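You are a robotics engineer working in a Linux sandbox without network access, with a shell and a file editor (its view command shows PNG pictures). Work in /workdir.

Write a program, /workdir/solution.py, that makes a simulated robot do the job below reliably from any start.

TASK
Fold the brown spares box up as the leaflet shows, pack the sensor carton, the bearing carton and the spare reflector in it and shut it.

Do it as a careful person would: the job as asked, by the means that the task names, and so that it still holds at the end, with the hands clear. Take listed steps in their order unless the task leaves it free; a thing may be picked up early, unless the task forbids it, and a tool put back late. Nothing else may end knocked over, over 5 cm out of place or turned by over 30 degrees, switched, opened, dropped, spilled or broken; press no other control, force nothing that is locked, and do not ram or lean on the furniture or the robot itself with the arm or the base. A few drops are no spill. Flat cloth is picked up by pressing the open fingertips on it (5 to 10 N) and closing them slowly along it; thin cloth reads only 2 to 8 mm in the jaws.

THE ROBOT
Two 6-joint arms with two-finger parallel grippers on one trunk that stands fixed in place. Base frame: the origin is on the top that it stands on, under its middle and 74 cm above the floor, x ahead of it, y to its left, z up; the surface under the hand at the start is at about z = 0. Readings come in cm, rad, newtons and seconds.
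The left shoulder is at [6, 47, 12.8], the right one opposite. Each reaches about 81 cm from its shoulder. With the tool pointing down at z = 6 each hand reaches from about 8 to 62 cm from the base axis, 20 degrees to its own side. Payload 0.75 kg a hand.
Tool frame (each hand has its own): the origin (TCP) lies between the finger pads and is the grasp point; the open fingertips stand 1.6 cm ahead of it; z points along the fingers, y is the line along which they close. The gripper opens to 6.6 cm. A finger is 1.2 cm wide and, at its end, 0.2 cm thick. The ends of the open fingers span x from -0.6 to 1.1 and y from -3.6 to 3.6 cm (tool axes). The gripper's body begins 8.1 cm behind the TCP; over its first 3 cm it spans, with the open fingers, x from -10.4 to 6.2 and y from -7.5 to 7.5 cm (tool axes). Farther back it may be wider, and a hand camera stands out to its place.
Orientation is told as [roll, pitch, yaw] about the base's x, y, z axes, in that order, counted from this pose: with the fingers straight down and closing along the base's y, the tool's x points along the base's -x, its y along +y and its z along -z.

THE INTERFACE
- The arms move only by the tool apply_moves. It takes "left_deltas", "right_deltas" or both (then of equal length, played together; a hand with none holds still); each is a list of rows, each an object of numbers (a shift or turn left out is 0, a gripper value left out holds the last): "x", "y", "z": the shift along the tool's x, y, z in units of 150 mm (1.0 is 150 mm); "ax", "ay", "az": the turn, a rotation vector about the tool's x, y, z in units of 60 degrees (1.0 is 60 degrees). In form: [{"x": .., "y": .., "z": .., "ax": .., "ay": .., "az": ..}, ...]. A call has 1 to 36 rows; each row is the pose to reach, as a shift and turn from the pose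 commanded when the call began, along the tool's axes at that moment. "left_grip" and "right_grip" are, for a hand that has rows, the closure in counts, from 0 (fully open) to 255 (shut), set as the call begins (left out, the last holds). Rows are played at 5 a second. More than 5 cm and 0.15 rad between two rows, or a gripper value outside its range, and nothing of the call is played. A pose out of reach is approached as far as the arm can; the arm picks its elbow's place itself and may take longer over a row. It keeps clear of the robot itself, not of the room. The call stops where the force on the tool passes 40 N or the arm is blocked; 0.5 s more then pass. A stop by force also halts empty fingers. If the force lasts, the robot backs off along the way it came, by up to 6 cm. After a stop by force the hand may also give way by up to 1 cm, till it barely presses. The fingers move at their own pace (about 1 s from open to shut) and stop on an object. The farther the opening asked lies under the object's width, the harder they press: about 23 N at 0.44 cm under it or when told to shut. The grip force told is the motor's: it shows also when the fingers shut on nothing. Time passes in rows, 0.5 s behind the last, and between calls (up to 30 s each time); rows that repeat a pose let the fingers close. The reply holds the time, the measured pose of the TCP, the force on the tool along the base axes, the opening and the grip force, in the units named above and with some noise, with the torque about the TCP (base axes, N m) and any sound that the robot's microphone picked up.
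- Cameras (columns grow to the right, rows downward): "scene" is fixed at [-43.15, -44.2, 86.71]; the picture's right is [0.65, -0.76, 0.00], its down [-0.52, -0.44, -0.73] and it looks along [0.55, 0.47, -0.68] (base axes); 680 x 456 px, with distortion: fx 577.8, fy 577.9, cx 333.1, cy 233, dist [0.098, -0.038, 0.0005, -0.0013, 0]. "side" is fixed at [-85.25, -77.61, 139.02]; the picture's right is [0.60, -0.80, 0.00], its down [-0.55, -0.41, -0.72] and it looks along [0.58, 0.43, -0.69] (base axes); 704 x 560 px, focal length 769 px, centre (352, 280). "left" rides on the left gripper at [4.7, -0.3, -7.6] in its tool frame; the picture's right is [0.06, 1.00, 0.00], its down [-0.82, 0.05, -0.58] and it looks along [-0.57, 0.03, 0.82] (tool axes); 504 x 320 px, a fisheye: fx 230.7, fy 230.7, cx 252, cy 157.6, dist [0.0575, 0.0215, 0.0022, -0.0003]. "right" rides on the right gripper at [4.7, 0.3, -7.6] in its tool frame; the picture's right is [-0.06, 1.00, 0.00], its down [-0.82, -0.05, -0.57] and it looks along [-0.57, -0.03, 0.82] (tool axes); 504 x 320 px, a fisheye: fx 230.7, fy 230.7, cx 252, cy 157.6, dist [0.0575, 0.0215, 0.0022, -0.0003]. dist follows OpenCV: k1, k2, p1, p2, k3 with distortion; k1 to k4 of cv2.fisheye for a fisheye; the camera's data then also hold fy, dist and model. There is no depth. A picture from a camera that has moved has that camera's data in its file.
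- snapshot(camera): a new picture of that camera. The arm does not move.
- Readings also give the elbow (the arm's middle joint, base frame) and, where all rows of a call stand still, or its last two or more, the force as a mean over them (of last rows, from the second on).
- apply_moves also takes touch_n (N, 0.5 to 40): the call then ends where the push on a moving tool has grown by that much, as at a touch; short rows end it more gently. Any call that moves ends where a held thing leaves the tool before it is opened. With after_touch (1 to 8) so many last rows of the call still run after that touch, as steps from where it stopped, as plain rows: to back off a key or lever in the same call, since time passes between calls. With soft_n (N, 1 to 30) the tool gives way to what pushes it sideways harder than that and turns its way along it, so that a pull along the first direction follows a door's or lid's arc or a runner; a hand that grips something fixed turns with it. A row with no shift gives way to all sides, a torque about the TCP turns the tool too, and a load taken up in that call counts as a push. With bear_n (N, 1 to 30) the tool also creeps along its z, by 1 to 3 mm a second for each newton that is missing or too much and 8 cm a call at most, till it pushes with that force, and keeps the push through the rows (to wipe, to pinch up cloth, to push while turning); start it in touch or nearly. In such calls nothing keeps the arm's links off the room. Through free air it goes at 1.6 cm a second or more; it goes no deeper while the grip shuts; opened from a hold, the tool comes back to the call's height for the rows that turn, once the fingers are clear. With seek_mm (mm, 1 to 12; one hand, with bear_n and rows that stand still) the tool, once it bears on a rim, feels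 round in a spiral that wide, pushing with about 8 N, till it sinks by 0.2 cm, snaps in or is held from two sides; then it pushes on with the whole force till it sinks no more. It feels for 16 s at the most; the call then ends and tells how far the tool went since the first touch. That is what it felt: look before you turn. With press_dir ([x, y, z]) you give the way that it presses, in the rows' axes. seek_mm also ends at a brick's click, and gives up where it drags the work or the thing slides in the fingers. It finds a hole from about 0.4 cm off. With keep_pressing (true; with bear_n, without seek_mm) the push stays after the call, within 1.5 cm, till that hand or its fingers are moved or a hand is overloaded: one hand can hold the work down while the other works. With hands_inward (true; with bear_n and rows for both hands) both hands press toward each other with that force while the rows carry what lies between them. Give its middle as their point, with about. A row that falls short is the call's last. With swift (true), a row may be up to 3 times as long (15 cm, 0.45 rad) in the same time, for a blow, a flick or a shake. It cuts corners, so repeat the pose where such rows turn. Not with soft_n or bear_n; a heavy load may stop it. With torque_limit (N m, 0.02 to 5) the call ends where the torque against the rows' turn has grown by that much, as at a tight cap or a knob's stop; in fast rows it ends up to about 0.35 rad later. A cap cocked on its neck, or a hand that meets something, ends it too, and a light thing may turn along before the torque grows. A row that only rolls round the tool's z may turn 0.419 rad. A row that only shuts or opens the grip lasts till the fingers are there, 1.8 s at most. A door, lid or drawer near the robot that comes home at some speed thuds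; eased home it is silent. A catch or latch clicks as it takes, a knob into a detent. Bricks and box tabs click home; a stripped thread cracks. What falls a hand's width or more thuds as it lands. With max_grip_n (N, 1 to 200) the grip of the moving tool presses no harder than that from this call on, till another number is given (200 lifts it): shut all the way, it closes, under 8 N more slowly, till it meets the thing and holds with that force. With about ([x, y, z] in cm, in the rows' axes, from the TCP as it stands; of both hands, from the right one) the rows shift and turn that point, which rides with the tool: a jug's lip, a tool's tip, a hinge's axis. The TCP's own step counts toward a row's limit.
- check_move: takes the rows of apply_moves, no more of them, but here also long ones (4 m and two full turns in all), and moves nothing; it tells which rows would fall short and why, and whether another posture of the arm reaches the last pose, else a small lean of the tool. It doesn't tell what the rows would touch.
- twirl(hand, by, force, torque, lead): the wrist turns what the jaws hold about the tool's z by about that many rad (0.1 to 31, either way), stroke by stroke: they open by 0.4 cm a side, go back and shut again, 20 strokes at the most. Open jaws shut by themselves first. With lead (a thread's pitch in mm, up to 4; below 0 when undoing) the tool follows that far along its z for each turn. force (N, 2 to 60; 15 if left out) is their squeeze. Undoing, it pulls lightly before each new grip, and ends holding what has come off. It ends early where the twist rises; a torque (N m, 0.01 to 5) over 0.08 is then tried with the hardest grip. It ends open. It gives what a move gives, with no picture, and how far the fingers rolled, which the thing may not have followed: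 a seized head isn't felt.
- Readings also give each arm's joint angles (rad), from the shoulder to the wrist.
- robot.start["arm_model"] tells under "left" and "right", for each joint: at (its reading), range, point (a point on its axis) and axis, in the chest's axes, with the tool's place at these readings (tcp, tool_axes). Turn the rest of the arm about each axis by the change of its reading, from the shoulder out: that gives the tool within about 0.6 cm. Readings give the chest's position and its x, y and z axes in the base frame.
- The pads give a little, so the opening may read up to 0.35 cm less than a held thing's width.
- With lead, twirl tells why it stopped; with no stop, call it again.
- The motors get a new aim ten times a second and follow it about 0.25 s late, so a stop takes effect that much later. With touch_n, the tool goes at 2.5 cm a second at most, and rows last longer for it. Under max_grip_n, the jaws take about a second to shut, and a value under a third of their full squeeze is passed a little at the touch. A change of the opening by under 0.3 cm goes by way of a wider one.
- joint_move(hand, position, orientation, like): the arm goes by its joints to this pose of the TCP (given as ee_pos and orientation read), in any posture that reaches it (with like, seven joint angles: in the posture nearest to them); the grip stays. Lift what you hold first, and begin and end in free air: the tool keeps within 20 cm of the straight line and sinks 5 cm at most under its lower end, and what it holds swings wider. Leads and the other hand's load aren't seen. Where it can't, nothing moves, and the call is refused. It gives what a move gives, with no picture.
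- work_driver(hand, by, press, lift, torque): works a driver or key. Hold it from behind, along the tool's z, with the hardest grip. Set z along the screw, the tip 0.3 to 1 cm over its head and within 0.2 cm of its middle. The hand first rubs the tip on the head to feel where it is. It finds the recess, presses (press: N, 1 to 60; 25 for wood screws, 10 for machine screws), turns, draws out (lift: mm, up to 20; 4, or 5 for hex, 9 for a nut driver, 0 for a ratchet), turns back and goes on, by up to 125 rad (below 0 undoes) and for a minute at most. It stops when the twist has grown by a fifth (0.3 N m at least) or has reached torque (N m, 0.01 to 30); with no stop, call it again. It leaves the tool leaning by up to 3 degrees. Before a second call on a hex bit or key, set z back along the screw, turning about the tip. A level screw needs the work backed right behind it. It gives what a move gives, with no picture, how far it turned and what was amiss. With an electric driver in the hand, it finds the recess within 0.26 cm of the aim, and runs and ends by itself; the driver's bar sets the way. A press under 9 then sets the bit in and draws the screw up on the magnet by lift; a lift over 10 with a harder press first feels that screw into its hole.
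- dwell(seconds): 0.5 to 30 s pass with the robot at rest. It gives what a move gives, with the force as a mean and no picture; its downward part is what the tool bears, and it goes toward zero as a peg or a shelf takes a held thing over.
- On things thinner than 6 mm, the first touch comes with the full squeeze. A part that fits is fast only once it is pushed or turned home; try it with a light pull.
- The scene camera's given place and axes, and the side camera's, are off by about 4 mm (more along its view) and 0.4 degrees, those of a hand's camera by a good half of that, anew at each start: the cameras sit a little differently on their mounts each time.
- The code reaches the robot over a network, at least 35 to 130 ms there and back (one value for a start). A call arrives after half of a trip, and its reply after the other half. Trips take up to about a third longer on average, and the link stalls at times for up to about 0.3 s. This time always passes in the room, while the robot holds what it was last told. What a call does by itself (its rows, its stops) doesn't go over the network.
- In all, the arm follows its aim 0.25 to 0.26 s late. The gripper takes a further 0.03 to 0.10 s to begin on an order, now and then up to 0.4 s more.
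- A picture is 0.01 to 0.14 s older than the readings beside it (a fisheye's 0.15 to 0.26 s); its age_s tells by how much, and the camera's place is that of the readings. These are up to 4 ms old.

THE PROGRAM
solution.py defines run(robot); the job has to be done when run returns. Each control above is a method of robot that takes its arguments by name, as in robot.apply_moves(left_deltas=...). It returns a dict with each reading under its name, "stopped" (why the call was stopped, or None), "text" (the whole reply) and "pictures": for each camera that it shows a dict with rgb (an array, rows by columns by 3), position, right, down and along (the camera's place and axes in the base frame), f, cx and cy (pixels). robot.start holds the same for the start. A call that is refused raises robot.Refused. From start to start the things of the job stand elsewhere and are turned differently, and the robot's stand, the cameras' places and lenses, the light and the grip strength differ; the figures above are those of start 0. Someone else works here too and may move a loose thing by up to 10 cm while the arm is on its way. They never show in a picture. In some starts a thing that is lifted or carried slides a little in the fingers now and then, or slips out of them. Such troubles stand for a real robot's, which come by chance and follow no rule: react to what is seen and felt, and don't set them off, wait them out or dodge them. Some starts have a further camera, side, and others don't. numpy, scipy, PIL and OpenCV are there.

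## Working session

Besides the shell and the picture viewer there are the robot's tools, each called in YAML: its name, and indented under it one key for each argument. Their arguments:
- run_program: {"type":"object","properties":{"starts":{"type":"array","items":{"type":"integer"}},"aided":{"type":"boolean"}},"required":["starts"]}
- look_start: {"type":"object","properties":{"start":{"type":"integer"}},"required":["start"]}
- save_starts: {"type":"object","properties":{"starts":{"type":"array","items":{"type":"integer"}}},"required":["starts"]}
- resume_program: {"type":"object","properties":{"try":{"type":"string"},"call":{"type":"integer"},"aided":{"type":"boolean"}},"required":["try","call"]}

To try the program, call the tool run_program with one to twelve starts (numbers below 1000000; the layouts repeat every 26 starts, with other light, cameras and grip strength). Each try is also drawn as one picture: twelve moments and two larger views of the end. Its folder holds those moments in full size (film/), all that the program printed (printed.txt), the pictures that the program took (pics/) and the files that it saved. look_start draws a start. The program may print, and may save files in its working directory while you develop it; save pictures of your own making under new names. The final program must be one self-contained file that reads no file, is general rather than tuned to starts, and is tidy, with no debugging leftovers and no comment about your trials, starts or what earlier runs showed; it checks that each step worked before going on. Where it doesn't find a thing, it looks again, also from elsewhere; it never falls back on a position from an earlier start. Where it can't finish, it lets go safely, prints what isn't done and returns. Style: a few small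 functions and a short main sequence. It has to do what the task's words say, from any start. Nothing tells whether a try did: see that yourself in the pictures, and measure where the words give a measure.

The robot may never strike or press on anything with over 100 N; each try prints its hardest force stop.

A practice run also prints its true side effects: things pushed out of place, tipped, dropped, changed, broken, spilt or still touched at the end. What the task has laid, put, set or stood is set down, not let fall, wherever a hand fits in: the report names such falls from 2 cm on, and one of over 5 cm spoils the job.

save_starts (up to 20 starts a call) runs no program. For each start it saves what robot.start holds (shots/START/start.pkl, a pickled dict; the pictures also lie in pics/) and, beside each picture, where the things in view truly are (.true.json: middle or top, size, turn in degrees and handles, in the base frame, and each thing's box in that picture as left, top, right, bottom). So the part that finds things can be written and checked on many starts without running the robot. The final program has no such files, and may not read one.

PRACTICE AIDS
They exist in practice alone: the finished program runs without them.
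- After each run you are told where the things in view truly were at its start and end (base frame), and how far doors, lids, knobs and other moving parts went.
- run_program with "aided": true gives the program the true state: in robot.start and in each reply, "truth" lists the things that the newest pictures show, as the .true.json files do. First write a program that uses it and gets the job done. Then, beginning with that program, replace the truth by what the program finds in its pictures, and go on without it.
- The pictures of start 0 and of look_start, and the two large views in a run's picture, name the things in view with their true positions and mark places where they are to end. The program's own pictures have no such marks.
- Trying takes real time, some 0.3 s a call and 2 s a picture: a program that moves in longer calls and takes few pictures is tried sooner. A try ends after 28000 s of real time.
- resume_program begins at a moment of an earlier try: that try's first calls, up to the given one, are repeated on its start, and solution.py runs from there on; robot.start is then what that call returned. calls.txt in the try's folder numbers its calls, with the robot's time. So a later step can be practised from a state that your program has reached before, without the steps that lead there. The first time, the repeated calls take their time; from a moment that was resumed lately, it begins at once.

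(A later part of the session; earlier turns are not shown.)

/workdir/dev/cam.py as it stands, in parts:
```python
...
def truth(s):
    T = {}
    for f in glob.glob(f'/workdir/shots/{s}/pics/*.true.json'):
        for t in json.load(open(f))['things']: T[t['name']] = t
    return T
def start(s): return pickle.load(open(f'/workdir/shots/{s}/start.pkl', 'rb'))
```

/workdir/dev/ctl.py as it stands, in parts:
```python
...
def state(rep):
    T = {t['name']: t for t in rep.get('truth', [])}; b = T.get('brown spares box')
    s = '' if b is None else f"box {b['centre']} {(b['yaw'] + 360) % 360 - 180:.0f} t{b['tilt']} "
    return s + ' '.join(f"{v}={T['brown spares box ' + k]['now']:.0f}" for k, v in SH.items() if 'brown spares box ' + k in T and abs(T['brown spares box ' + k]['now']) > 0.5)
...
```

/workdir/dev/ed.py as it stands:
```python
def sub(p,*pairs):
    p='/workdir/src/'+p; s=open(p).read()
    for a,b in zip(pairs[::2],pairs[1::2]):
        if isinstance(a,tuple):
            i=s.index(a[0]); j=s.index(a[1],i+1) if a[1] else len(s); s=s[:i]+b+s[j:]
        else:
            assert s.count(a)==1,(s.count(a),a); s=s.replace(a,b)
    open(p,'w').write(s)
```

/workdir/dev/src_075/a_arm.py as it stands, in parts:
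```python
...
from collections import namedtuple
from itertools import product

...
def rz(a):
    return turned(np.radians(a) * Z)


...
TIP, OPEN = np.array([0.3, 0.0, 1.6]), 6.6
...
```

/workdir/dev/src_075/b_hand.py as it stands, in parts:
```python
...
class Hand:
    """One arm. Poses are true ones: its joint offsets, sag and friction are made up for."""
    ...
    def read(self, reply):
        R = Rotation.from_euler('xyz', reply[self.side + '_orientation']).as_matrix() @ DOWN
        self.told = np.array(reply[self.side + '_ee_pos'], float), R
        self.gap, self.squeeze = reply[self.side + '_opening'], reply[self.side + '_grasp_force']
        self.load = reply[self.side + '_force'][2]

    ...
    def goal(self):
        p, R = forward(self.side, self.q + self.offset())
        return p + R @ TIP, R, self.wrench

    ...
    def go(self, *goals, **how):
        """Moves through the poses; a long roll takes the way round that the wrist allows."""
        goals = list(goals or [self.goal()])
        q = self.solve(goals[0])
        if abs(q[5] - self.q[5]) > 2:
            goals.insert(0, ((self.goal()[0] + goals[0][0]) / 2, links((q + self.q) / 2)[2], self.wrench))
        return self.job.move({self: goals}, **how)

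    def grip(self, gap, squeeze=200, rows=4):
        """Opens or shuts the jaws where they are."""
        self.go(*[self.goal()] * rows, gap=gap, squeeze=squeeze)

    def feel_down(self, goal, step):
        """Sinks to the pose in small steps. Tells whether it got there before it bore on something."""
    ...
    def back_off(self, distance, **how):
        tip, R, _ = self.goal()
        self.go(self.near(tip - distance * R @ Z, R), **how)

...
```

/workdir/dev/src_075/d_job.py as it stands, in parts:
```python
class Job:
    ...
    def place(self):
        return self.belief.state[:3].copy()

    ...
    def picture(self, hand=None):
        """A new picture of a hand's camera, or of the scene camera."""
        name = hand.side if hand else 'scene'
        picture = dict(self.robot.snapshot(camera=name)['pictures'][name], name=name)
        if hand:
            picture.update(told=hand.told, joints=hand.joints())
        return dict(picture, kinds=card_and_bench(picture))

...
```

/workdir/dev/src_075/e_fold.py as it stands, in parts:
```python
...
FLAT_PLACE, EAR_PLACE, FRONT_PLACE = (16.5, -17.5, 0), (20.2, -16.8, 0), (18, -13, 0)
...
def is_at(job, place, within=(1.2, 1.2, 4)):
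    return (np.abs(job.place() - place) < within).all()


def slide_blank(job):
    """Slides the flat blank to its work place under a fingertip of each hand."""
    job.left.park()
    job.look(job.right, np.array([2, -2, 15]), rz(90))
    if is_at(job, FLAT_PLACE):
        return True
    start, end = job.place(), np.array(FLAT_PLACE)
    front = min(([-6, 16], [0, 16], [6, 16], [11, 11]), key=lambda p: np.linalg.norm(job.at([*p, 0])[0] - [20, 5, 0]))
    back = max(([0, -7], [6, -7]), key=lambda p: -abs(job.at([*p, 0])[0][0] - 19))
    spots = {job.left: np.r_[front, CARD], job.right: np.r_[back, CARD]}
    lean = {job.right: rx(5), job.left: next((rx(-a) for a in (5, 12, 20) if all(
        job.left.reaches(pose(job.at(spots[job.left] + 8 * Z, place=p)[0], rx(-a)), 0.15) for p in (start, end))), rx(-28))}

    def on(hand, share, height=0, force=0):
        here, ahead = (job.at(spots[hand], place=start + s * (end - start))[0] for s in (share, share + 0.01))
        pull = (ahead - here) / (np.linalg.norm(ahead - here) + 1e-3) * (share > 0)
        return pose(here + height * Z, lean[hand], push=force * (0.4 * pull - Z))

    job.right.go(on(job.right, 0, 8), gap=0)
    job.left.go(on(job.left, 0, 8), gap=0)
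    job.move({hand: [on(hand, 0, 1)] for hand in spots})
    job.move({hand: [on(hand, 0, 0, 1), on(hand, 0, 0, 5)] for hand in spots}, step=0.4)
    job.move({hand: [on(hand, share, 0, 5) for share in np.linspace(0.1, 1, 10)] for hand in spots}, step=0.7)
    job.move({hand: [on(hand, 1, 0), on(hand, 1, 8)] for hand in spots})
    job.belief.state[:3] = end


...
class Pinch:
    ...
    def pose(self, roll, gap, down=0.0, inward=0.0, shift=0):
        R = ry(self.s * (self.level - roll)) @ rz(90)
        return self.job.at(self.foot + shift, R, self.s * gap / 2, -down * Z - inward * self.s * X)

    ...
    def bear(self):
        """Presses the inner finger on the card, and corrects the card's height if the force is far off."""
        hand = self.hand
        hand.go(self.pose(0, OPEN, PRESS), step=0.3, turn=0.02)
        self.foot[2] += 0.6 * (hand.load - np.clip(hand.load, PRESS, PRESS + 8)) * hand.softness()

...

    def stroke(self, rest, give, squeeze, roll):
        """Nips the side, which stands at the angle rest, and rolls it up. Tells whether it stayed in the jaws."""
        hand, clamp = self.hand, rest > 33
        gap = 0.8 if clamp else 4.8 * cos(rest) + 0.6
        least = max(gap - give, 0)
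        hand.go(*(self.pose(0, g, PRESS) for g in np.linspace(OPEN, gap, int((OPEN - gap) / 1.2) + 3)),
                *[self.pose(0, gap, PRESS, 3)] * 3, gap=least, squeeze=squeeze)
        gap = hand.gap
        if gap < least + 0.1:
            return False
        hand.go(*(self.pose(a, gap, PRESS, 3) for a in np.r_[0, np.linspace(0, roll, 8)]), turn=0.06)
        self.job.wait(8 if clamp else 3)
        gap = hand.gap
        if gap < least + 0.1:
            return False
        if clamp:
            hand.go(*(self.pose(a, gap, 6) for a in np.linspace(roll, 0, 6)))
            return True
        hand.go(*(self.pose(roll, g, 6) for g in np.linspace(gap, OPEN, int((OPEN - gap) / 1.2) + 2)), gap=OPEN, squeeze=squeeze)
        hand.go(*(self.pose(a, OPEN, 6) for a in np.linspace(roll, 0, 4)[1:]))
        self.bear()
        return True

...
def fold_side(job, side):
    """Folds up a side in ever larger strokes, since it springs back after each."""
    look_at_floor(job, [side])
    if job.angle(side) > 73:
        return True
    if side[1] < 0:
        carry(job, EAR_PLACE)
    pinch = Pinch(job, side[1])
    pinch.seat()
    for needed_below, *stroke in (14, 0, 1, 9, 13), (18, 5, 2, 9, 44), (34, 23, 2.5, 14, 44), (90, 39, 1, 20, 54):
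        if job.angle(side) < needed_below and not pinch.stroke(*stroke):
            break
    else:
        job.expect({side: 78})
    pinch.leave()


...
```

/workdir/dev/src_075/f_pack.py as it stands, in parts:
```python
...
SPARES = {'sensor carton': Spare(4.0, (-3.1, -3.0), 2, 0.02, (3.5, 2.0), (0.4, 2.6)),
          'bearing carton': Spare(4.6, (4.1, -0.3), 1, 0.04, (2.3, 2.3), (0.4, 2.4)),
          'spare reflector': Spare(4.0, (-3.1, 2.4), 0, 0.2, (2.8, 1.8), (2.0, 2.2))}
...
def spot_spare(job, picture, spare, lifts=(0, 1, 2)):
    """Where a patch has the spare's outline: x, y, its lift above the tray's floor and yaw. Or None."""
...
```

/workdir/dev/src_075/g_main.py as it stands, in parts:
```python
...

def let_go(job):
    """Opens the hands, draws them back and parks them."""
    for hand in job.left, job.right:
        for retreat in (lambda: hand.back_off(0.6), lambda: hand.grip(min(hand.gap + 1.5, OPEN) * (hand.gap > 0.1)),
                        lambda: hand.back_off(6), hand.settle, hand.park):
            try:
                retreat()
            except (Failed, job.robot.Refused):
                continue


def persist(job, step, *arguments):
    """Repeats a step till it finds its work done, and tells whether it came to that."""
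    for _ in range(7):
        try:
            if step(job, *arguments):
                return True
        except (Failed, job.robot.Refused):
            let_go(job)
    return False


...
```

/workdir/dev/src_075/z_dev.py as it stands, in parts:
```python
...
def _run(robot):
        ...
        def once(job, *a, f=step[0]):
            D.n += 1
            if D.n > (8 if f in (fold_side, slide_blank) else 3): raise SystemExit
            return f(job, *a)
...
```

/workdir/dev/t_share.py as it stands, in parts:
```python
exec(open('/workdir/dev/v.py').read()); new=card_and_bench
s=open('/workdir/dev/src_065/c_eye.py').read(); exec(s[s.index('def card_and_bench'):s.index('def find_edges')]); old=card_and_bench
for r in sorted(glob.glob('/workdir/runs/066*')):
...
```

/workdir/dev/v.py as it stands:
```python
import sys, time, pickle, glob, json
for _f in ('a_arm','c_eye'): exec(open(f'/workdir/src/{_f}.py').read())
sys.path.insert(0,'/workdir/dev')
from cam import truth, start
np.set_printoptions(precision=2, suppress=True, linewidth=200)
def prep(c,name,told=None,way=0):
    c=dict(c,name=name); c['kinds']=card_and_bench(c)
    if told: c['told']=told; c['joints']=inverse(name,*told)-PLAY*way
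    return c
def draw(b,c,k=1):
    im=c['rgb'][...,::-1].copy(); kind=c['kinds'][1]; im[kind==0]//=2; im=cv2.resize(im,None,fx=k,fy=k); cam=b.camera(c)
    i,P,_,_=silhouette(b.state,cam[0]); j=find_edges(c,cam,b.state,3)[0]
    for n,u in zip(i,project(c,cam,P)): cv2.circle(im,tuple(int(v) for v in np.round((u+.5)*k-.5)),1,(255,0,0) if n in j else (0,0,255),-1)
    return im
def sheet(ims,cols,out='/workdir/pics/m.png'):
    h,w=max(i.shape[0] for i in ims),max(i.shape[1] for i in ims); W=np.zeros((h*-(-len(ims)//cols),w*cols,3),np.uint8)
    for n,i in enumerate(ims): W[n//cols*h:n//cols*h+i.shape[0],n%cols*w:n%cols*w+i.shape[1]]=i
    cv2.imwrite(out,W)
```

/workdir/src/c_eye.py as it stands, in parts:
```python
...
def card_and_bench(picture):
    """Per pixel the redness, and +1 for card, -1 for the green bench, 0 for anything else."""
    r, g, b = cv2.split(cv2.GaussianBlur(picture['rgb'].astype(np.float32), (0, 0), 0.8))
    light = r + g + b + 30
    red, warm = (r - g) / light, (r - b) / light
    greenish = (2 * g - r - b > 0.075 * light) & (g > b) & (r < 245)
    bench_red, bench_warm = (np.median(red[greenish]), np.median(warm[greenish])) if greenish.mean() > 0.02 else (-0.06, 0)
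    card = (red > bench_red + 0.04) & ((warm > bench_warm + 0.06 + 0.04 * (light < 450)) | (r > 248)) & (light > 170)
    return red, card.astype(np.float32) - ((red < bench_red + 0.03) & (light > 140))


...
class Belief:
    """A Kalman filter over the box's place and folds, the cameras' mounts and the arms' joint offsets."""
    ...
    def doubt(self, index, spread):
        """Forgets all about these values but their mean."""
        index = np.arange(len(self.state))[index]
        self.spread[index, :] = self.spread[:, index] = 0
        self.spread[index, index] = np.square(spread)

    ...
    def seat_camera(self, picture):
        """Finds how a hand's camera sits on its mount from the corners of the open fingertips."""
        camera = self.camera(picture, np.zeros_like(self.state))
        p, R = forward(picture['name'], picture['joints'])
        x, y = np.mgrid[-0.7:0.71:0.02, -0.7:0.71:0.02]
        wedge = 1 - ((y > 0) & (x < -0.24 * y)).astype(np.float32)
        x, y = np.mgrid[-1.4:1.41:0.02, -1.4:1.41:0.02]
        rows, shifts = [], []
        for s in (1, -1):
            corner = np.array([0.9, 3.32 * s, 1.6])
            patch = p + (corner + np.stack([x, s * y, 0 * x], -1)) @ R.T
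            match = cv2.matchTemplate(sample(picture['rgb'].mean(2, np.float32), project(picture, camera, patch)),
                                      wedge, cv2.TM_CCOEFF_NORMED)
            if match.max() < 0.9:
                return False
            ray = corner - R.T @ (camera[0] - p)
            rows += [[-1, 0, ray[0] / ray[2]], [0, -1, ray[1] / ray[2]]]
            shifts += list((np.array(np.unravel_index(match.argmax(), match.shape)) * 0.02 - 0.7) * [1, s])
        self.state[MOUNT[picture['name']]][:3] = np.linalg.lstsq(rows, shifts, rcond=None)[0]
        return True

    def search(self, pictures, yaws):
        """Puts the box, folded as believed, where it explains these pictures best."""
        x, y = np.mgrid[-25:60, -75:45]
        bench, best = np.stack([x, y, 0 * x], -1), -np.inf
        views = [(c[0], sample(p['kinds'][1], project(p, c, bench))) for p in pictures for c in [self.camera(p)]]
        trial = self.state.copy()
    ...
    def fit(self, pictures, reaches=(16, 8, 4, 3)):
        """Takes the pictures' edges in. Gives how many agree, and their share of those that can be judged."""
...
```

```bash
cd /workdir && python3 - <<'E'
import sys; sys.path.insert(0,'/workdir/dev')
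from ed import sub
sub('c_eye.py',"& (g > b) & (r < 245)","& (light > 140) & (r < 245)")
E
cat > dev/k1.py <<'E'
exec(open('/workdir/dev/v.py').read())
ims=[]
for f in sys.argv[1:]:
    rgb=cv2.imread(f)[...,::-1]
    k=card_and_bench({'rgb':rgb})[1]
    im=rgb[...,::-1].copy(); ims.append(cv2.resize(im,(336,213))); im[k==0]//=3; im[k>0]=(0,0,255); im[k<0]=(0,255,0); ims.append(cv2.resize(im,(336,213)))
sheet(ims,4)
E
python3 dev/k1.py runs/075_start14/pics/{493,059}_right.png runs/075_start20/pics/{019,023}_left.png runs/075_start8/pics/220_right.png shots/5004/pics/000_scene.png
```

```text
(no output)
```

View /workdir/pics/m.png

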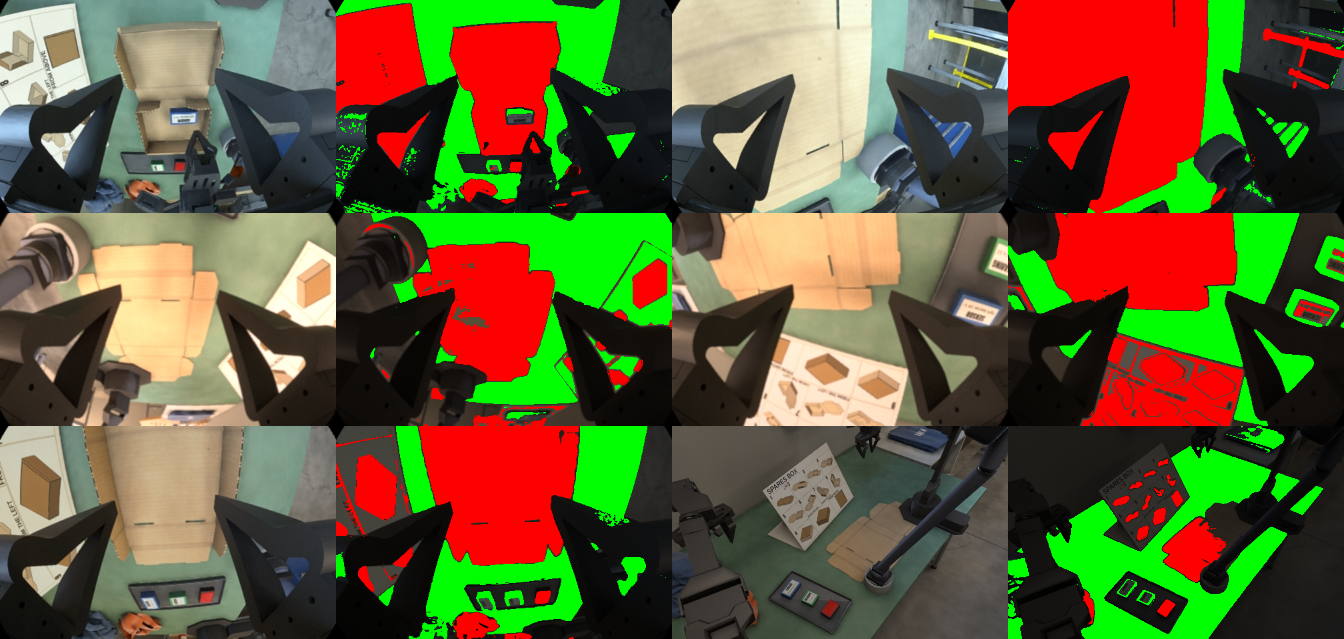

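```bash
cd /workdir && cat dev/cam.py | head -30; cat > dev/k4.py <<'E'
exec(open('/workdir/dev/v.py').read())
for _f in ('b_hand','e_fold','f_pack'): exec(open(f'/workdir/src/{_f}.py').read())
class J: pass
for s in map(int,sys.argv[1:]):
    T=truth(s); T=T if isinstance(T,dict) else {t['name']:t for t in T}
    t=T['brown spares box']; yaw=t['yaw']%360-180; true=np.r_[np.array(t['centre'][:2])+8.15*(rz(yaw)@Y)[:2]*0,yaw]
    p=prep(start(s)['pictures']['scene'],'scene'); b=Belief(); b.state[:3]=FLAT_PLACE
    b.search([p],np.arange(-180,180,5)); b.doubt(slice(0,3),[1.5,1.5,5]); r=b.fit([p]); j=J(); j.belief=b; o=[]
    for n,sp in SPARES.items():
        q=spot_spare(j,p,sp); o.append('None' if q is None else f"{np.linalg.norm(q[:2]-T[n]['centre'][:2]):.1f}" if n in T else '?')
    print(s,r[0],round(r[1],2),(b.state[:3]-true).round(1),*o,flush=True)
E
python3 dev/k4.py $(seq 5000 5009) > /tmp/a & python3 dev/k4.py $(seq 5010 5019) > /tmp/b; wait; cat /tmp/a /tmp/b
```

```text
import numpy as np, cv2, json, glob, pickle
def project(c, P):
    P = np.asarray(P, float) - c['position']
    x, y, z = P @ np.array(c['right']), P @ np.array(c['down']), P @ np.array(c['along'])
    d = c.get('dist')
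    if c.get('model') == 'fisheye':
        r = np.hypot(x, y) + 1e-9; t = np.arctan2(r, z); t2 = t * t
        k = t * (1 + t2 * (d[0] + t2 * (d[1] + t2 * (d[2] + t2 * d[3])))) / r
        u, v = x * k, y * k
    else:
        u, v = x / z, y / z
        if d is not None:
            r2 = u * u + v * v; k = 1 + r2 * (d[0] + r2 * (d[1] + r2 * d[4]))
            u, v = u * k + 2 * d[2] * u * v + d[3] * (r2 + 2 * u * u), v * k + d[2] * (r2 + 2 * v * v) + 2 * d[3] * u * v
    return np.stack([c['cx'] + c['f'] * u, c['cy'] + c.get('fy', c['f']) * v], -1)
def truth(s):
    T = {}
    for f in glob.glob(f'/workdir/shots/{s}/pics/*.true.json'):
        for t in json.load(open(f))['things']: T[t['name']] = t
    return T
def start(s): return pickle.load(open(f'/workdir/shots/{s}/start.pkl', 'rb'))
5000 123 0.95 [0.7 0.7 0.3] 0.9 0.9 0.9
5001 194 0.98 [0.2 0.2 0.1] 0.2 0.3 0.3
5002 168 0.97 [ 0.4 -0.1 -0.2] 0.5 0.4 0.3
5003 156 0.99 [0.2 0.1 0.2] 0.1 0.3 None
5004 87 1.0 [ 0.1  0.  -0.5] 0.3 0.2 0.1
5005 156 0.99 [ 0.2 -0.6 -0.6] 0.7 0.8 0.7
5006 160 0.98 [-0.1 -0.3  0.4] 0.4 0.3 0.3
5007 170 0.99 [-0.4 -0.8 -0.8] 0.7 0.7 0.7
5008 211 0.98 [ 0.   0.1 -0.1] 0.2 0.2 0.2
5009 146 0.99 [1.1 0.4 0.7] 1.0 1.1 1.1
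5010 163 1.0 [-0.2  0.2 -0.2] 0.2 0.2 0.4
5011 147 0.97 [-0.6  0.5 -0.4] 0.4 0.5 0.7
5012 133 0.96 [ 0.4 -0.2  0.1] 0.8 0.7 0.6
5013 175 0.99 [-0.3 -0.2  0. ] 0.1 0.2 0.2
5014 163 0.99 [-0.4  0.4 -0.3] 0.3 0.3 0.4
5015 146 0.9 [-0.2  0.1 -0.5] 0.1 0.1 0.1
5016 168 0.97 [-0.1  0.1  0.1] 0.2 0.2 0.3
5017 211 0.99 [0.4 0.1 0.8] 0.2 0.2 0.2
5018 165 0.98 [ 0.4 -1.  -0.2] 1.4 1.1 1.0
5019 162 0.98 [0.1 0.6 0.5] 0.5 0.5 0.6
```

```bash
cd /workdir && python3 - <<'E'
import sys; sys.path.insert(0,'/workdir/dev')
from ed import sub
sub('c_eye.py',"""    r, g, b = cv2.split(cv2.GaussianBlur(picture['rgb'].astype(np.float32), (0, 0), 0.8))
""","""    gain = max(80 / float(picture['rgb'].mean()), 1)
    r, g, b = cv2.split(cv2.GaussianBlur(gain * picture['rgb'].astype(np.float32), (0, 0), 0.8))
""")
sub('e_fold.py',"""    if is_at(job, FLAT_PLACE):
        return True
    start, end = job.place(), np.array(FLAT_PLACE)
""","""    if is_at(job, FLAT_PLACE, (1.2, 1.2, 5)):
        return True
    start = job.place()
    end = FLAT_PLACE + np.clip(FLAT_PLACE - start, -2.5, 2.5) * Z  # the soft arms trail in the turn
""",
"""            return True
        hand.go(*(self.pose(roll, g, 6) for g in np.linspace(gap, OPEN, int((OPEN - gap) / 1.2) + 2)), gap=OPEN, squeeze=squeeze)
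        hand.go(*(self.pose(a, OPEN, 6) for a in np.linspace(roll, 0, 4)[1:]))
""","""            return True
        hand.go(self.pose(roll, gap, 6))
        hand.go(*(self.pose(roll, g, 6) for g in np.linspace(gap, OPEN, int((OPEN - gap) / 1.2) + 2)), gap=OPEN, squeeze=squeeze)
        hand.go(*(self.pose(a, OPEN, 6) for a in np.linspace(roll, 0, 4)[1:]))
        if not rest and gap < 5.35:
            self.step_in(5.8 - gap)
""",
"""    def stroke(self""",'''    def step_in(self, distance):
        """Sets the inner finger back from the crease, toward which it has crept."""
        self.hand.go(self.pose(0, OPEN), self.pose(0, OPEN, shift=0.3 * Z), step=0.3)
        self.foot[0] -= self.s * distance
        self.hand.go(self.pose(0, OPEN, shift=0.3 * Z), self.pose(0, OPEN), step=0.3)
        self.bear()

    def stroke(self''',
"(34, 23, 2.5, 14, 44)","(28, 23, 2.5, 14, 44)")
sub('g_main.py',('def let_go','def persist'),'''def let_go(job):
    """Sets down a spare that is held, opens the hands, draws them back and parks them."""
    def set_down_load(hand):
        tip, R, _ = hand.goal()
        if hand is job.left and hand.gap > 3 and hand.squeeze > 5:
            hand.feel_down((np.r_[tip[:2], 0.5], R, np.zeros(6)), 0.3)

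    retreats = (set_down_load, lambda hand: hand.back_off(0.6), lambda hand: hand.grip(min(hand.gap + 1.5, OPEN) * (hand.gap > 0.1)),
                lambda hand: hand.back_off(6), Hand.settle, Hand.park, Hand.park)
    for retreat, hand in product(retreats, (job.right, job.left)):
        with suppress(Failed, job.robot.Refused):
            retreat(hand)


''',"range(7)","range(10)")
sub('a_arm.py',"from itertools","from contextlib import suppress\nfrom itertools")
sub('z_dev.py',"(8 if f in","(10 if f in")
E
./C 075_start10 95 106; ./mk 99
```

```text
  95 stroke:699 r 9.0,-0.1,1.7 e-0.3,-0.0,-0.1 F-3,-2,22 w4.51/9 box 15.6,-17.4,-1.0 S+=46
  96 stroke:700 r 9.0,-0.0,1.7 e-0.3,-0.0,-0.0 F-2,-1,23 w4.49/8
  97 stroke:707 r 9.4,0.2,2.4 e-0.7,0.3,-0.1 F0,-1,0 w5.73/0 S+=21
!! 97 stroke:707 stopped in row 2 (right hand): the force on the tool passed its limit at 40 N (the readings are from after the stop); the commande
!! FAILED 97 stopped in row 2 (right hand): the force on the tool passed  ['fold_side:728', 'stroke:707', 'go:179', 'move:516']
  98 let_go:1208 l 15.3,62.5,22.6 e-0.2,-0.0,-0.2 F-2,-0,-2 w6.60/0
  99 let_go:1208 l 15.3,62.5,22.7 e-0.2,-0.0,-0.2 F-1,1,-1 w6.60/0
  100 let_go:1208 l 15.2,62.5,28.6 e-0.3,-0.0,-0.2 F-2,1,-1 w6.60/0
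  101 park:207 l 15.6,62.5,22.2 e0.0,0.0,0.2 F2,-0,1 w6.60/0
  102 let_go:1208 r 8.7,0.3,2.2 e-0.3,0.0,-0.6 F0,1,-1 w5.31/0
  103 let_go:1208 r 8.9,0.3,2.6 e-0.1,0.1,-0.2 F2,1,4 w6.53/0
  104 let_go:1208 r 4.5,-0.1,6.4 e-0.4,-0.2,-0.8 F0,0,-2 w6.60/0 box 15.3,-17.4,0.0
  105 park:207 r 4.4,-0.1,20.1 e-0.1,-0.0,0.1 F-1,0,-2 w6.60/0
  106 park:207 r 10.3,-22.5,24.0 e-0.1,0.0,0.0 F-2,-0,-1 w6.60/0
```

```bash
cd /workdir && python3 - <<'E'
import sys; sys.path.insert(0,'/workdir/dev')
from ed import sub
sub('e_fold.py',"""        hand.go(self.pose(roll, gap, 6))
        hand.go(*(self.pose(roll, g, 6) for g in np.linspace(gap, OPEN, int((OPEN - gap) / 1.2) + 2)), gap=OPEN, squeeze=squeeze)
""","""        for opening in gap + 0.9, OPEN:
            hand.go(*[self.pose(roll, opening, 6)] * 2, gap=opening, squeeze=squeeze)
""")
E
./mk 99
```

```text
(no output)
```

run_program:
  starts: [20,21,22,23,24,25,30,31,32,35]
  aided: true

```text
start 20: the program ran to its end; ended at 1469 s after 693 calls; force stops 0; side effects: none; picture: runs/077_start20/film.png
truly, at the start (base frame, cm): brown spares box middle [15.2, -18.1, 0.2], turned -174.0 degrees; sensor carton middle [22.6, 13.5, 1.5], turned -96.0 degrees; brown spares box inside top [15.2, -18.2, 0.3], turned -174.0 degrees; bearing carton middle [14.7, 14.7, 1.4], turned -96.0 degrees; spare reflector middle [6.8, 16.0, 1.3], turned -103.0 degrees; leaflet middle [49.0, -14.8, 13.3], turned -94.0 degrees; brown spares box left side middle [26.2, -16.8, 0.2], turned to 0.0 degrees (shut 90.0, open 0.0); brown spares box left front ear middle [25.0, -6.1, 0.2], turned to -0.0 degrees (shut 90.0, open 0.0); brown spares box left back ear middle [27.4, -27.3, 0.2], turned to 0.0 degrees (shut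 90.0, open 0.0); brown spares box front wall middle [14.0, -7.5, 0.2], turned to -0.0 degrees (shut 90.0, open 0.0); brown spares box wall top middle [13.7, -4.8, 0.2], turned to -0.0 degrees (shut 90.0, open 0.0); brown spares box inner wall middle [13.4, -2.2, 0.2], turned to 0.0 degrees (shut 90.0, open 0.0); brown spares box back wall middle [16.4, -28.6, 0.2], turned to -0.0 degrees (shut 90.0, open 0.0); spares tray middle [14.7, 14.7, 0.7], turned -99.0 degrees; orange wiper middle [35.2, 35.7, 1.9], its own corners [[25.3, 33.6, 2.6], [26.5, 41.3, 0.1], [45.1, 45.6, 0.1], [32.3, 31.2, 1.0]], 28% lying open; brown spares box left lid wing middle [27.6, -37.7, 0.2], turned to 0.0 degrees (shut 90.0, open 0.0)
truly, at the end (base frame, cm): brown spares box middle [19.2, -5.9, 0.2], turned -179.0 degrees; sensor carton middle [16.2, -9.4, 1.4], turned -180.0 degrees; brown spares box inside top [19.2, -6.1, 0.3], turned -179.0 degrees; bearing carton middle [23.7, -6.0, 1.3], turned -88.0 degrees; spare reflector middle [16.7, -3.6, 1.2], turned -179.0 degrees; orange wiper middle [35.2, 35.7, 1.9], its own corners [[25.3, 33.6, 2.6], [26.5, 41.3, 0.1], [45.1, 45.6, 0.1], [32.3, 31.2, 1.0]], 28% lying open; blue t-shirt middle [57.2, 37.6, 4.6], its own corners (two of the hem, then the upper outer ends) [[47.3, 41.9, 0.2], [50.5, 40.0, 0.1], [47.5, 33.6, 3.1], [47.5, 35.1, 0.4]], the middle of its top edge [63.0, 35.4, 7.9], 13% lying open; brown spares box left back ear middle [25.4, -13.6, 2.6], turned to 89.7 degrees (shut 90.0, open 0.0); brown spares box back wall middle [19.4, -14.2, 2.6], turned to 87.5 degrees (shut 90.0, open 0.0); leaflet middle [49.0, -14.8, 13.3], turned -94.0 degrees; brown spares box right back ear middle [13.4, -13.9, 2.6], turned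 to 89.8 degrees (shut 90.0, open 0.0); brown spares box lid middle [19.2, -6.6, 4.7], turned to 94.5 degrees (shut 90.0, open 0.0); brown spares box left lid wing middle [27.5, -6.2, 2.8], turned to 88.5 degrees (shut 90.0, open 0.0); brown spares box left side middle [27.9, -5.7, 2.6], turned to 89.6 degrees (shut 90.0, open 0.0); spares tray middle [14.7, 14.7, 0.7], turned -99.0 degrees; brown spares box right lid wing middle [11.0, -6.6, 2.8], turned to 89.0 degrees (shut 90.0, open 0.0)
truly, parts that move: brown spares box left side turns from 90 (shut) to 0 (open) degrees: 0 at the start, 0 to 132.5 on the way, 89.6 at the end; brown spares box left front ear turns from 90 (shut) to 0 (open) degrees: -0 at the start, -1 to 149.3 on the way, 89.6 at the end; brown spares box left back ear turns from 90 (shut) to 0 (open) degrees: 0 at the start, 0 to 149.6 on the way, 89.7 at the end; brown spares box front wall turns from 90 (shut) to 0 (open) degrees: -0 at the start, -1.6 to 90.5 on the way, 89.5 at the end; brown spares box wall top turns from 90 (shut) to 0 (open) degrees: -0 at the start, -0.4 to 98.3 on the way, 80.1 at the end; brown spares box inner wall turns from 90 (shut) to 0 (open) degrees: 0 at the start, 0 to 107.1 on the way, 98.9 at the end; brown spares box back wall turns from 90 (shut) to 0 (open) degrees: -0 at the start, -1.5 to 90.5 on the way, 87.5 at the end; brown spares box left lid wing turns from 90 (shut) to 0 (open) degrees: 0 at the start, 0 to 149.7 on the way, 88.5 at the end

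start 21: the program ran to its end; ended at 1461 s after 695 calls; force stops 0; side effects: none; picture: runs/077_start21/film.png
truly, at the start (base frame, cm): brown spares box middle [16.1, -13.6, 0.2], turned -178.0 degrees; sensor carton middle [9.9, 24.0, 1.5], turned 81.0 degrees; brown spares box inside top [16.1, -13.8, 0.3], turned -178.0 degrees; bearing carton middle [17.8, 22.4, 1.4], turned 81.0 degrees; spare reflector middle [25.6, 20.8, 1.3], turned 74.0 degrees; leaflet middle [49.9, -12.4, 13.3], turned -94.0 degrees; brown spares box left front ear middle [26.7, -2.4, 0.2], turned to -0.0 degrees (shut 90.0, open 0.0); brown spares box left side middle [27.1, -13.2, 0.2], turned to 0.0 degrees (shut 90.0, open 0.0); brown spares box front wall middle [15.6, -3.1, 0.2], turned to -0.0 degrees (shut 90.0, open 0.0); brown spares box wall top middle [15.5, -0.3, 0.2], turned to -0.0 degrees (shut 90.0, open 0.0); brown spares box left back ear middle [27.5, -23.7, 0.2], turned to 0.0 degrees (shut 90.0, open 0.0); brown spares box inner wall middle [15.4, 2.4, 0.2], turned to 0.0 degrees (shut 90.0, open 0.0); spares tray middle [17.8, 22.4, 0.7], turned 78.0 degrees; brown spares box back wall middle [16.5, -24.2, 0.2], turned to -0.0 degrees (shut 90.0, open 0.0); brown spares box left lid wing middle [26.9, -34.1, 0.2], turned to 0.0 degrees (shut 90.0, open 0.0); brown spares box right front ear middle [4.6, -3.3, 0.2], turned to -0.0 degrees (shut 90.0, open 0.0)
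truly, at the end (base frame, cm): brown spares box middle [18.6, -6.5, 0.2], turned 179.0 degrees; sensor carton middle [15.7, -9.5, 1.4], turned -180.0 degrees; brown spares box inside top [18.6, -6.6, 0.3], turned 179.0 degrees; bearing carton middle [23.0, -6.7, 1.3], turned 89.0 degrees; spare reflector middle [15.5, -4.1, 1.2], turned -1.0 degrees; orange wiper middle [35.2, 45.7, 1.9], its own corners [[25.3, 43.6, 2.6], [26.5, 51.3, 0.1], [45.1, 55.6, 0.1], [32.3, 41.2, 1.0]], 28% lying open; blue t-shirt middle [57.2, 47.6, 4.6], its own corners (two of the hem, then the upper outer ends) [[47.3, 51.9, 0.2], [50.5, 50.0, 0.1], [47.5, 43.6, 3.1], [47.5, 45.1, 0.4]], the middle of its top edge [63.0, 45.4, 7.9], 13% lying open; brown spares box left back ear middle [24.5, -14.4, 2.6], turned to 89.4 degrees (shut 90.0, open 0.0); brown spares box back wall middle [18.5, -14.7, 2.6], turned to 87.4 degrees (shut 90.0, open 0.0); spares tray middle [17.8, 22.4, 0.7], turned 78.0 degrees; brown spares box right back ear middle [12.6, -14.3, 2.6], turned to 89.4 degrees (shut 90.0, open 0.0); leaflet middle [49.9, -12.4, 13.3], turned -94.0 degrees; brown spares box lid middle [18.6, -7.2, 4.8], turned to 93.7 degrees (shut 90.0, open 0.0); brown spares box left lid wing middle [26.9, -7.0, 2.9], turned to 87.8 degrees (shut 90.0, open 0.0); brown spares box left side middle [27.3, -6.6, 2.6], turned to 89.6 degrees (shut 90.0, open 0.0); brown spares box right lid wing middle [10.4, -6.8, 2.9], turned to 87.8 degrees (shut 90.0, open 0.0)
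truly, parts that move: brown spares box left front ear turns from 90 (shut) to 0 (open) degrees: -0 at the start, -0.3 to 145.2 on the way, 89.6 at the end; brown spares box left side turns from 90 (shut) to 0 (open) degrees: 0 at the start, 0 to 130.6 on the way, 89.6 at the end; brown spares box front wall turns from 90 (shut) to 0 (open) degrees: -0 at the start, -1.7 to 90.6 on the way, 89.5 at the end; brown spares box wall top turns from 90 (shut) to 0 (open) degrees: -0 at the start, -0.3 to 98.1 on the way, 81.2 at the end; brown spares box left back ear turns from 90 (shut) to 0 (open) degrees: 0 at the start, -0.9 to 149.9 on the way, 89.4 at the end; brown spares box inner wall turns from 90 (shut) to 0 (open) degrees: 0 at the start, 0 to 108.5 on the way, 97.9 at the end; brown spares box back wall turns from 90 (shut) to 0 (open) degrees: -0 at the start, -2.2 to 90.6 on the way, 87.4 at the end; brown spares box left lid wing turns from 90 (shut) to 0 (open) degrees: 0 at the start, 0 to 147.6 on the way, 87.8 at the end

start 22: the program ran to its end; ended at 1247 s after 616 calls; force stops 0; side effects: none; picture: runs/077_start22/film.png
truly, at the start (base frame, cm): brown spares box middle [16.8, -16.8, 0.2], turned 151.0 degrees; sensor carton middle [20.6, 10.3, 1.5], turned -177.0 degrees; brown spares box inside top [16.7, -16.9, 0.3], turned 151.0 degrees; bearing carton middle [20.7, 18.3, 1.4], turned -177.0 degrees; spare reflector middle [20.7, 26.3, 1.3], turned 176.0 degrees; leaflet middle [48.0, -8.1, 13.3], turned -93.0 degrees; brown spares box left front ear middle [31.7, -12.8, 0.2], turned to -0.0 degrees (shut 90.0, open 0.0); brown spares box left side middle [26.5, -22.1, 0.2], turned to 0.0 degrees (shut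 90.0, open 0.0); orange wiper middle [35.2, 35.7, 1.9], its own corners [[25.3, 33.6, 2.6], [26.5, 41.3, 0.1], [45.1, 45.6, 0.1], [32.3, 31.2, 1.0]], 28% lying open; brown spares box front wall middle [22.0, -7.5, 0.2], turned to -0.0 degrees (shut 90.0, open 0.0); brown spares box wall top middle [23.3, -5.1, 0.2], turned to -0.0 degrees (shut 90.0, open 0.0); brown spares box inner wall middle [24.6, -2.8, 0.2], turned to 0.0 degrees (shut 90.0, open 0.0); spares tray middle [20.7, 18.3, 0.7], turned 180.0 degrees; brown spares box left back ear middle [21.3, -31.3, 0.2], turned to 0.0 degrees (shut 90.0, open 0.0); brown spares box right front ear middle [12.4, -2.0, 0.2], turned to -0.0 degrees (shut 90.0, open 0.0); blue t-shirt middle [57.2, 37.6, 4.6], its own corners (two of the hem, then the upper outer ends) [[47.3, 41.9, 0.2], [50.5, 40.0, 0.1], [47.5, 33.6, 3.1], [47.5, 35.1, 0.4]], the middle of its top edge [63.0, 35.4, 7.9], 13% lying open
truly, at the end (base frame, cm): brown spares box middle [19.4, -6.6, 0.2], turned -180.0 degrees; sensor carton middle [16.4, -9.9, 1.4], turned -179.0 degrees; brown spares box inside top [19.4, -6.8, 0.3], turned -180.0 degrees; bearing carton middle [23.9, -7.0, 1.3], turned -179.0 degrees; spare reflector middle [16.5, -4.3, 1.2], turned -179.0 degrees; orange wiper middle [35.2, 35.7, 1.9], its own corners [[25.3, 33.6, 2.6], [26.5, 41.3, 0.1], [45.1, 45.6, 0.1], [32.3, 31.2, 1.0]], 28% lying open; blue t-shirt middle [57.2, 37.6, 4.6], its own corners (two of the hem, then the upper outer ends) [[47.3, 41.9, 0.2], [50.5, 40.0, 0.1], [47.5, 33.6, 3.1], [47.5, 35.1, 0.4]], the middle of its top edge [63.0, 35.4, 7.9], 13% lying open; brown spares box left back ear middle [25.4, -14.4, 2.6], turned to 89.4 degrees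 (shut 90.0, open 0.0); brown spares box back wall middle [19.4, -14.9, 2.6], turned to 87.5 degrees (shut 90.0, open 0.0); spares tray middle [20.7, 18.3, 0.7], turned 180.0 degrees; brown spares box right back ear middle [13.5, -14.5, 2.6], turned to 89.4 degrees (shut 90.0, open 0.0); brown spares box lid middle [19.4, -7.3, 4.7], turned to 94.5 degrees (shut 90.0, open 0.0); brown spares box left lid wing middle [27.6, -7.0, 2.8], turned to 87.8 degrees (shut 90.0, open 0.0); brown spares box left side middle [28.0, -6.5, 2.6], turned to 89.6 degrees (shut 90.0, open 0.0); leaflet middle [48.0, -8.1, 13.3], turned -93.0 degrees; brown spares box right lid wing middle [11.1, -7.1, 2.8], turned to 89.3 degrees (shut 90.0, open 0.0)
truly, parts that move: brown spares box left front ear turns from 90 (shut) to 0 (open) degrees: -0 at the start, -0.4 to 148.9 on the way, 89.6 at the end; brown spares box left side turns from 90 (shut) to 0 (open) degrees: 0 at the start, 0 to 131.8 on the way, 89.6 at the end; brown spares box front wall turns from 90 (shut) to 0 (open) degrees: -0 at the start, -0.7 to 90.6 on the way, 89.5 at the end; brown spares box wall top turns from 90 (shut) to 0 (open) degrees: -0 at the start, -0.4 to 97.6 on the way, 80 at the end; brown spares box inner wall turns from 90 (shut) to 0 (open) degrees: 0 at the start, 0 to 107.1 on the way, 99 at the end; brown spares box left back ear turns from 90 (shut) to 0 (open) degrees: 0 at the start, -1.5 to 149.1 on the way, 89.4 at the end; brown spares box right front ear turns from 90 (shut) to 0 (open) degrees: -0 at the start, -1.5 to 148.2 on the way, 89.6 at the end; brown spares box back wall turns from 90 (shut) to 0 (open) degrees: -0 at the start, -1.6 to 90.5 on the way, 87.5 at the end

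start 23: the program ran to its end; ended at 1446 s after 696 calls; force stops 1, the hardest at 42 N; side effects: none; picture: runs/077_start23/film.png
truly, at the start (base frame, cm): brown spares box middle [18.3, -20.4, 0.2], turned 145.0 degrees; sensor carton middle [12.6, 15.4, 1.5], turned -178.0 degrees; brown spares box inside top [18.2, -20.6, 0.3], turned 145.0 degrees; bearing carton middle [12.8, 23.4, 1.4], turned -178.0 degrees; spare reflector middle [13.0, 31.4, 1.3], turned 175.0 degrees; leaflet middle [49.4, -24.5, 13.3], turned -89.0 degrees; brown spares box left front ear middle [33.5, -18.1, 0.2], turned to -0.0 degrees (shut 90.0, open 0.0); brown spares box wall top middle [26.0, -9.6, 0.2], turned to -0.0 degrees (shut 90.0, open 0.0); brown spares box inner wall middle [27.6, -7.4, 0.2], turned to 0.0 degrees (shut 90.0, open 0.0); brown spares box front wall middle [24.4, -11.8, 0.2], turned to -0.0 degrees (shut 90.0, open 0.0); brown spares box left side middle [27.3, -26.8, 0.2], turned to 0.0 degrees (shut 90.0, open 0.0); brown spares box right front ear middle [15.5, -5.3, 0.2], turned to -0.0 degrees (shut 90.0, open 0.0); orange wiper middle [35.2, 35.7, 1.9], its own corners [[25.3, 33.6, 2.6], [26.5, 41.3, 0.1], [45.1, 45.6, 0.1], [32.3, 31.3, 1.0]], 28% lying open; spares tray middle [12.8, 23.4, 0.7], turned 179.0 degrees; brown spares box right side middle [9.2, -14.0, 0.2], turned to 0.0 degrees (shut 90.0, open 0.0); brown spares box left back ear middle [21.1, -35.4, 0.2], turned to 0.0 degrees (shut 90.0, open 0.0)
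truly, at the end (base frame, cm): brown spares box middle [20.0, -3.4, 0.2], turned -176.0 degrees; sensor carton middle [17.5, -7.0, 1.4], turned -178.0 degrees; brown spares box inside top [20.0, -3.6, 0.3], turned -176.0 degrees; bearing carton middle [24.6, -3.4, 1.3], turned -176.0 degrees; spare reflector middle [17.1, -1.4, 1.2], turned -175.0 degrees; brown spares box lid flap middle [21.0, -19.4, 18.7], turned to 80.0 degrees (shut 90.0, open 0.0); orange wiper middle [35.2, 35.7, 1.9], its own corners [[25.3, 33.6, 2.6], [26.5, 41.3, 0.1], [45.1, 45.6, 0.1], [32.3, 31.3, 1.0]], 28% lying open; brown spares box lid middle [20.9, -18.0, 10.6], turned to 20.9 degrees (shut 90.0, open 0.0); brown spares box left lid wing middle [29.1, -15.9, 11.6], turned to 87.4 degrees (shut 90.0, open 0.0); brown spares box right lid wing middle [12.4, -17.0, 11.6], turned to 81.1 degrees (shut 90.0, open 0.0); leaflet middle [49.4, -24.5, 13.3], turned -89.0 degrees; blue t-shirt middle [57.1, 37.6, 4.6], its own corners (two of the hem, then the upper outer ends) [[47.3, 41.9, 0.2], [50.5, 40.1, 0.1], [47.4, 33.6, 3.1], [47.5, 35.1, 0.4]], the middle of its top edge [63.0, 35.5, 7.9], 13% lying open; brown spares box back wall middle [20.6, -13.3, 1.9], turned to 45.7 degrees (shut 90.0, open 0.0); brown spares box left back ear middle [26.5, -10.9, 2.6], turned to 89.2 degrees (shut 90.0, open 0.0); spares tray middle [12.8, 23.4, 0.7], turned 179.0 degrees; brown spares box right back ear middle [14.5, -11.6, 2.6], turned to 89.4 degrees (shut 90.0, open 0.0)
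truly, parts that move: brown spares box left front ear turns from 90 (shut) to 0 (open) degrees: -0 at the start, -1.4 to 146.6 on the way, 89.6 at the end; brown spares box wall top turns from 90 (shut) to 0 (open) degrees: -0 at the start, -0.4 to 98.3 on the way, 81.1 at the end; brown spares box inner wall turns from 90 (shut) to 0 (open) degrees: 0 at the start, 0 to 106.5 on the way, 98 at the end; brown spares box front wall turns from 90 (shut) to 0 (open) degrees: -0 at the start, -3.3 to 90.6 on the way, 89.5 at the end; brown spares box left side turns from 90 (shut) to 0 (open) degrees: 0 at the start, 0 to 130.9 on the way, 88.7 at the end; brown spares box right front ear turns from 90 (shut) to 0 (open) degrees: -0 at the start, -0.6 to 148.1 on the way, 89.8 at the end; brown spares box right side turns from 90 (shut) to 0 (open) degrees: 0 at the start, 0 to 128.3 on the way, 88.7 at the end; brown spares box left back ear turns from 90 (shut) to 0 (open) degrees: 0 at the start, 0 to 150.3 on the way, 89.2 at the end

start 24: the program ran to its end; ended at 1230 s after 597 calls; force stops 0; side effects: none; picture: runs/077_start24/film.png
truly, at the start (base frame, cm): brown spares box middle [16.3, -11.5, 0.2], turned 178.0 degrees; sensor carton middle [5.3, 26.3, 1.5], turned 88.0 degrees; brown spares box inside top [16.3, -11.7, 0.3], turned 178.0 degrees; bearing carton middle [13.2, 25.7, 1.4], turned 88.0 degrees; spare reflector middle [21.2, 25.0, 1.3], turned 81.0 degrees; orange wiper middle [35.2, 45.7, 1.9], its own corners [[25.3, 43.6, 2.6], [26.5, 51.3, 0.1], [45.1, 55.6, 0.1], [32.3, 41.2, 1.0]], 28% lying open; brown spares box left lid wing middle [25.5, -32.8, 0.2], turned to 0.0 degrees (shut 90.0, open 0.0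); brown spares box lid flap middle [15.1, -41.7, 0.2], turned to 0.0 degrees (shut 90.0, open 0.0); blue t-shirt middle [57.2, 47.6, 4.6], its own corners (two of the hem, then the upper outer ends) [[47.3, 51.9, 0.2], [50.5, 50.0, 0.1], [47.5, 43.6, 3.1], [47.5, 45.1, 0.4]], the middle of its top edge [63.0, 45.4, 7.9], 13% lying open; spares tray middle [13.2, 25.7, 0.7], turned 85.0 degrees; brown spares box left back ear middle [26.9, -22.4, 0.2], turned to 0.0 degrees (shut 90.0, open 0.0); brown spares box lid middle [15.5, -32.1, 0.2], turned to 0.0 degrees (shut 90.0, open 0.0); leaflet middle [49.7, -12.0, 13.3], turned -94.0 degrees; brown spares box back wall middle [15.9, -22.1, 0.2], turned to -0.0 degrees (shut 90.0, open 0.0); brown spares box left side middle [27.3, -11.9, 0.2], turned to 0.0 degrees (shut 90.0, open 0.0); brown spares box right lid wing middle [5.4, -32.0, 0.2], turned to 0.0 degrees (shut 90.0, open 0.0)
truly, at the end (base frame, cm): brown spares box middle [19.2, -5.8, 0.2], turned -178.0 degrees; sensor carton middle [16.1, -9.0, 1.4], turned -178.0 degrees; brown spares box inside top [19.2, -6.0, 0.3], turned -178.0 degrees; bearing carton middle [23.1, -6.2, 1.3], turned 92.0 degrees; spare reflector middle [15.7, -3.6, 1.2], turned 1.0 degrees; orange wiper middle [35.2, 45.7, 1.9], its own corners [[25.3, 43.6, 2.6], [26.5, 51.3, 0.1], [45.1, 55.6, 0.1], [32.3, 41.2, 1.0]], 28% lying open; blue t-shirt middle [57.2, 47.6, 4.6], its own corners (two of the hem, then the upper outer ends) [[47.3, 51.9, 0.2], [50.5, 50.0, 0.1], [47.5, 43.6, 3.1], [47.5, 45.1, 0.4]], the middle of its top edge [63.0, 45.4, 7.9], 13% lying open; brown spares box left back ear middle [25.4, -13.4, 2.6], turned to 89.7 degrees (shut 90.0, open 0.0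); spares tray middle [13.2, 25.7, 0.7], turned 85.0 degrees; brown spares box back wall middle [19.5, -14.1, 2.6], turned to 87.5 degrees (shut 90.0, open 0.0); brown spares box right back ear middle [13.5, -13.9, 2.6], turned to 89.7 degrees (shut 90.0, open 0.0); leaflet middle [49.7, -12.0, 13.3], turned -94.0 degrees; brown spares box lid middle [19.2, -6.5, 4.6], turned to 94.9 degrees (shut 90.0, open 0.0); brown spares box left lid wing middle [27.5, -6.0, 2.8], turned to 87.9 degrees (shut 90.0, open 0.0); brown spares box left side middle [27.9, -5.5, 2.6], turned to 89.6 degrees (shut 90.0, open 0.0); brown spares box right lid wing middle [11.0, -6.6, 2.8], turned to 88.1 degrees (shut 90.0, open 0.0)
truly, parts that move: brown spares box left lid wing turns from 90 (shut) to 0 (open) degrees: 0 at the start, -0.2 to 149.2 on the way, 87.9 at the end; brown spares box lid flap turns from 90 (shut) to 0 (open) degrees: 0 at the start, -17.1 to 135.2 on the way, 84.8 at the end; brown spares box left back ear turns from 90 (shut) to 0 (open) degrees: 0 at the start, 0 to 149 on the way, 89.7 at the end; brown spares box lid turns from 90 (shut) to 0 (open) degrees: 0 at the start, -0.8 to 94.9 on the way, 94.9 at the end; brown spares box back wall turns from 90 (shut) to 0 (open) degrees: -0 at the start, -1.5 to 90.5 on the way, 87.5 at the end; brown spares box left side turns from 90 (shut) to 0 (open) degrees: 0 at the start, 0 to 133.1 on the way, 89.6 at the end; brown spares box right lid wing turns from 90 (shut) to 0 (open) degrees: 0 at the start, 0 to 147.9 on the way, 88.1 at the end; brown spares box right back ear turns from 90 (shut) to 0 (open) degrees: 0 at the start, -0.8 to 150.1 on the way, 89.7 at the end

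start 25: the program ran to its end; ended at 1406 s after 682 calls; force stops 0; side effects: none; picture: runs/077_start25/film.png
truly, at the start (base frame, cm): brown spares box middle [22.7, -13.7, 0.2], turned 179.0 degrees; sensor carton middle [23.9, 16.1, 1.5], turned -88.0 degrees; brown spares box inside top [22.7, -13.8, 0.3], turned 179.0 degrees; bearing carton middle [15.9, 16.3, 1.4], turned -88.0 degrees; spare reflector middle [7.9, 16.5, 1.3], turned -95.0 degrees; brown spares box left front ear middle [33.8, -3.0, 0.2], turned to -0.0 degrees (shut 90.0, open 0.0); brown spares box left side middle [33.7, -13.8, 0.2], turned to 0.0 degrees (shut 90.0, open 0.0); leaflet middle [48.3, -22.6, 13.3], turned -100.0 degrees; brown spares box front wall middle [22.8, -3.1, 0.2], turned to -0.0 degrees (shut 90.0, open 0.0); brown spares box wall top middle [22.8, -0.3, 0.2], turned to -0.0 degrees (shut 90.0, open 0.0); brown spares box inner wall middle [22.8, 2.3, 0.2], turned to 0.0 degrees (shut 90.0, open 0.0); brown spares box left back ear middle [33.6, -24.3, 0.2], turned to 0.0 degrees (shut 90.0, open 0.0); brown spares box back wall middle [22.6, -24.2, 0.2], turned to -0.0 degrees (shut 90.0, open 0.0); brown spares box right front ear middle [11.7, -2.8, 0.2], turned to -0.0 degrees (shut 90.0, open 0.0); brown spares box right side middle [11.6, -13.5, 0.2], turned to 0.0 degrees (shut 90.0, open 0.0); brown spares box left lid wing middle [32.5, -34.7, 0.2], turned to 0.0 degrees (shut 90.0, open 0.0)
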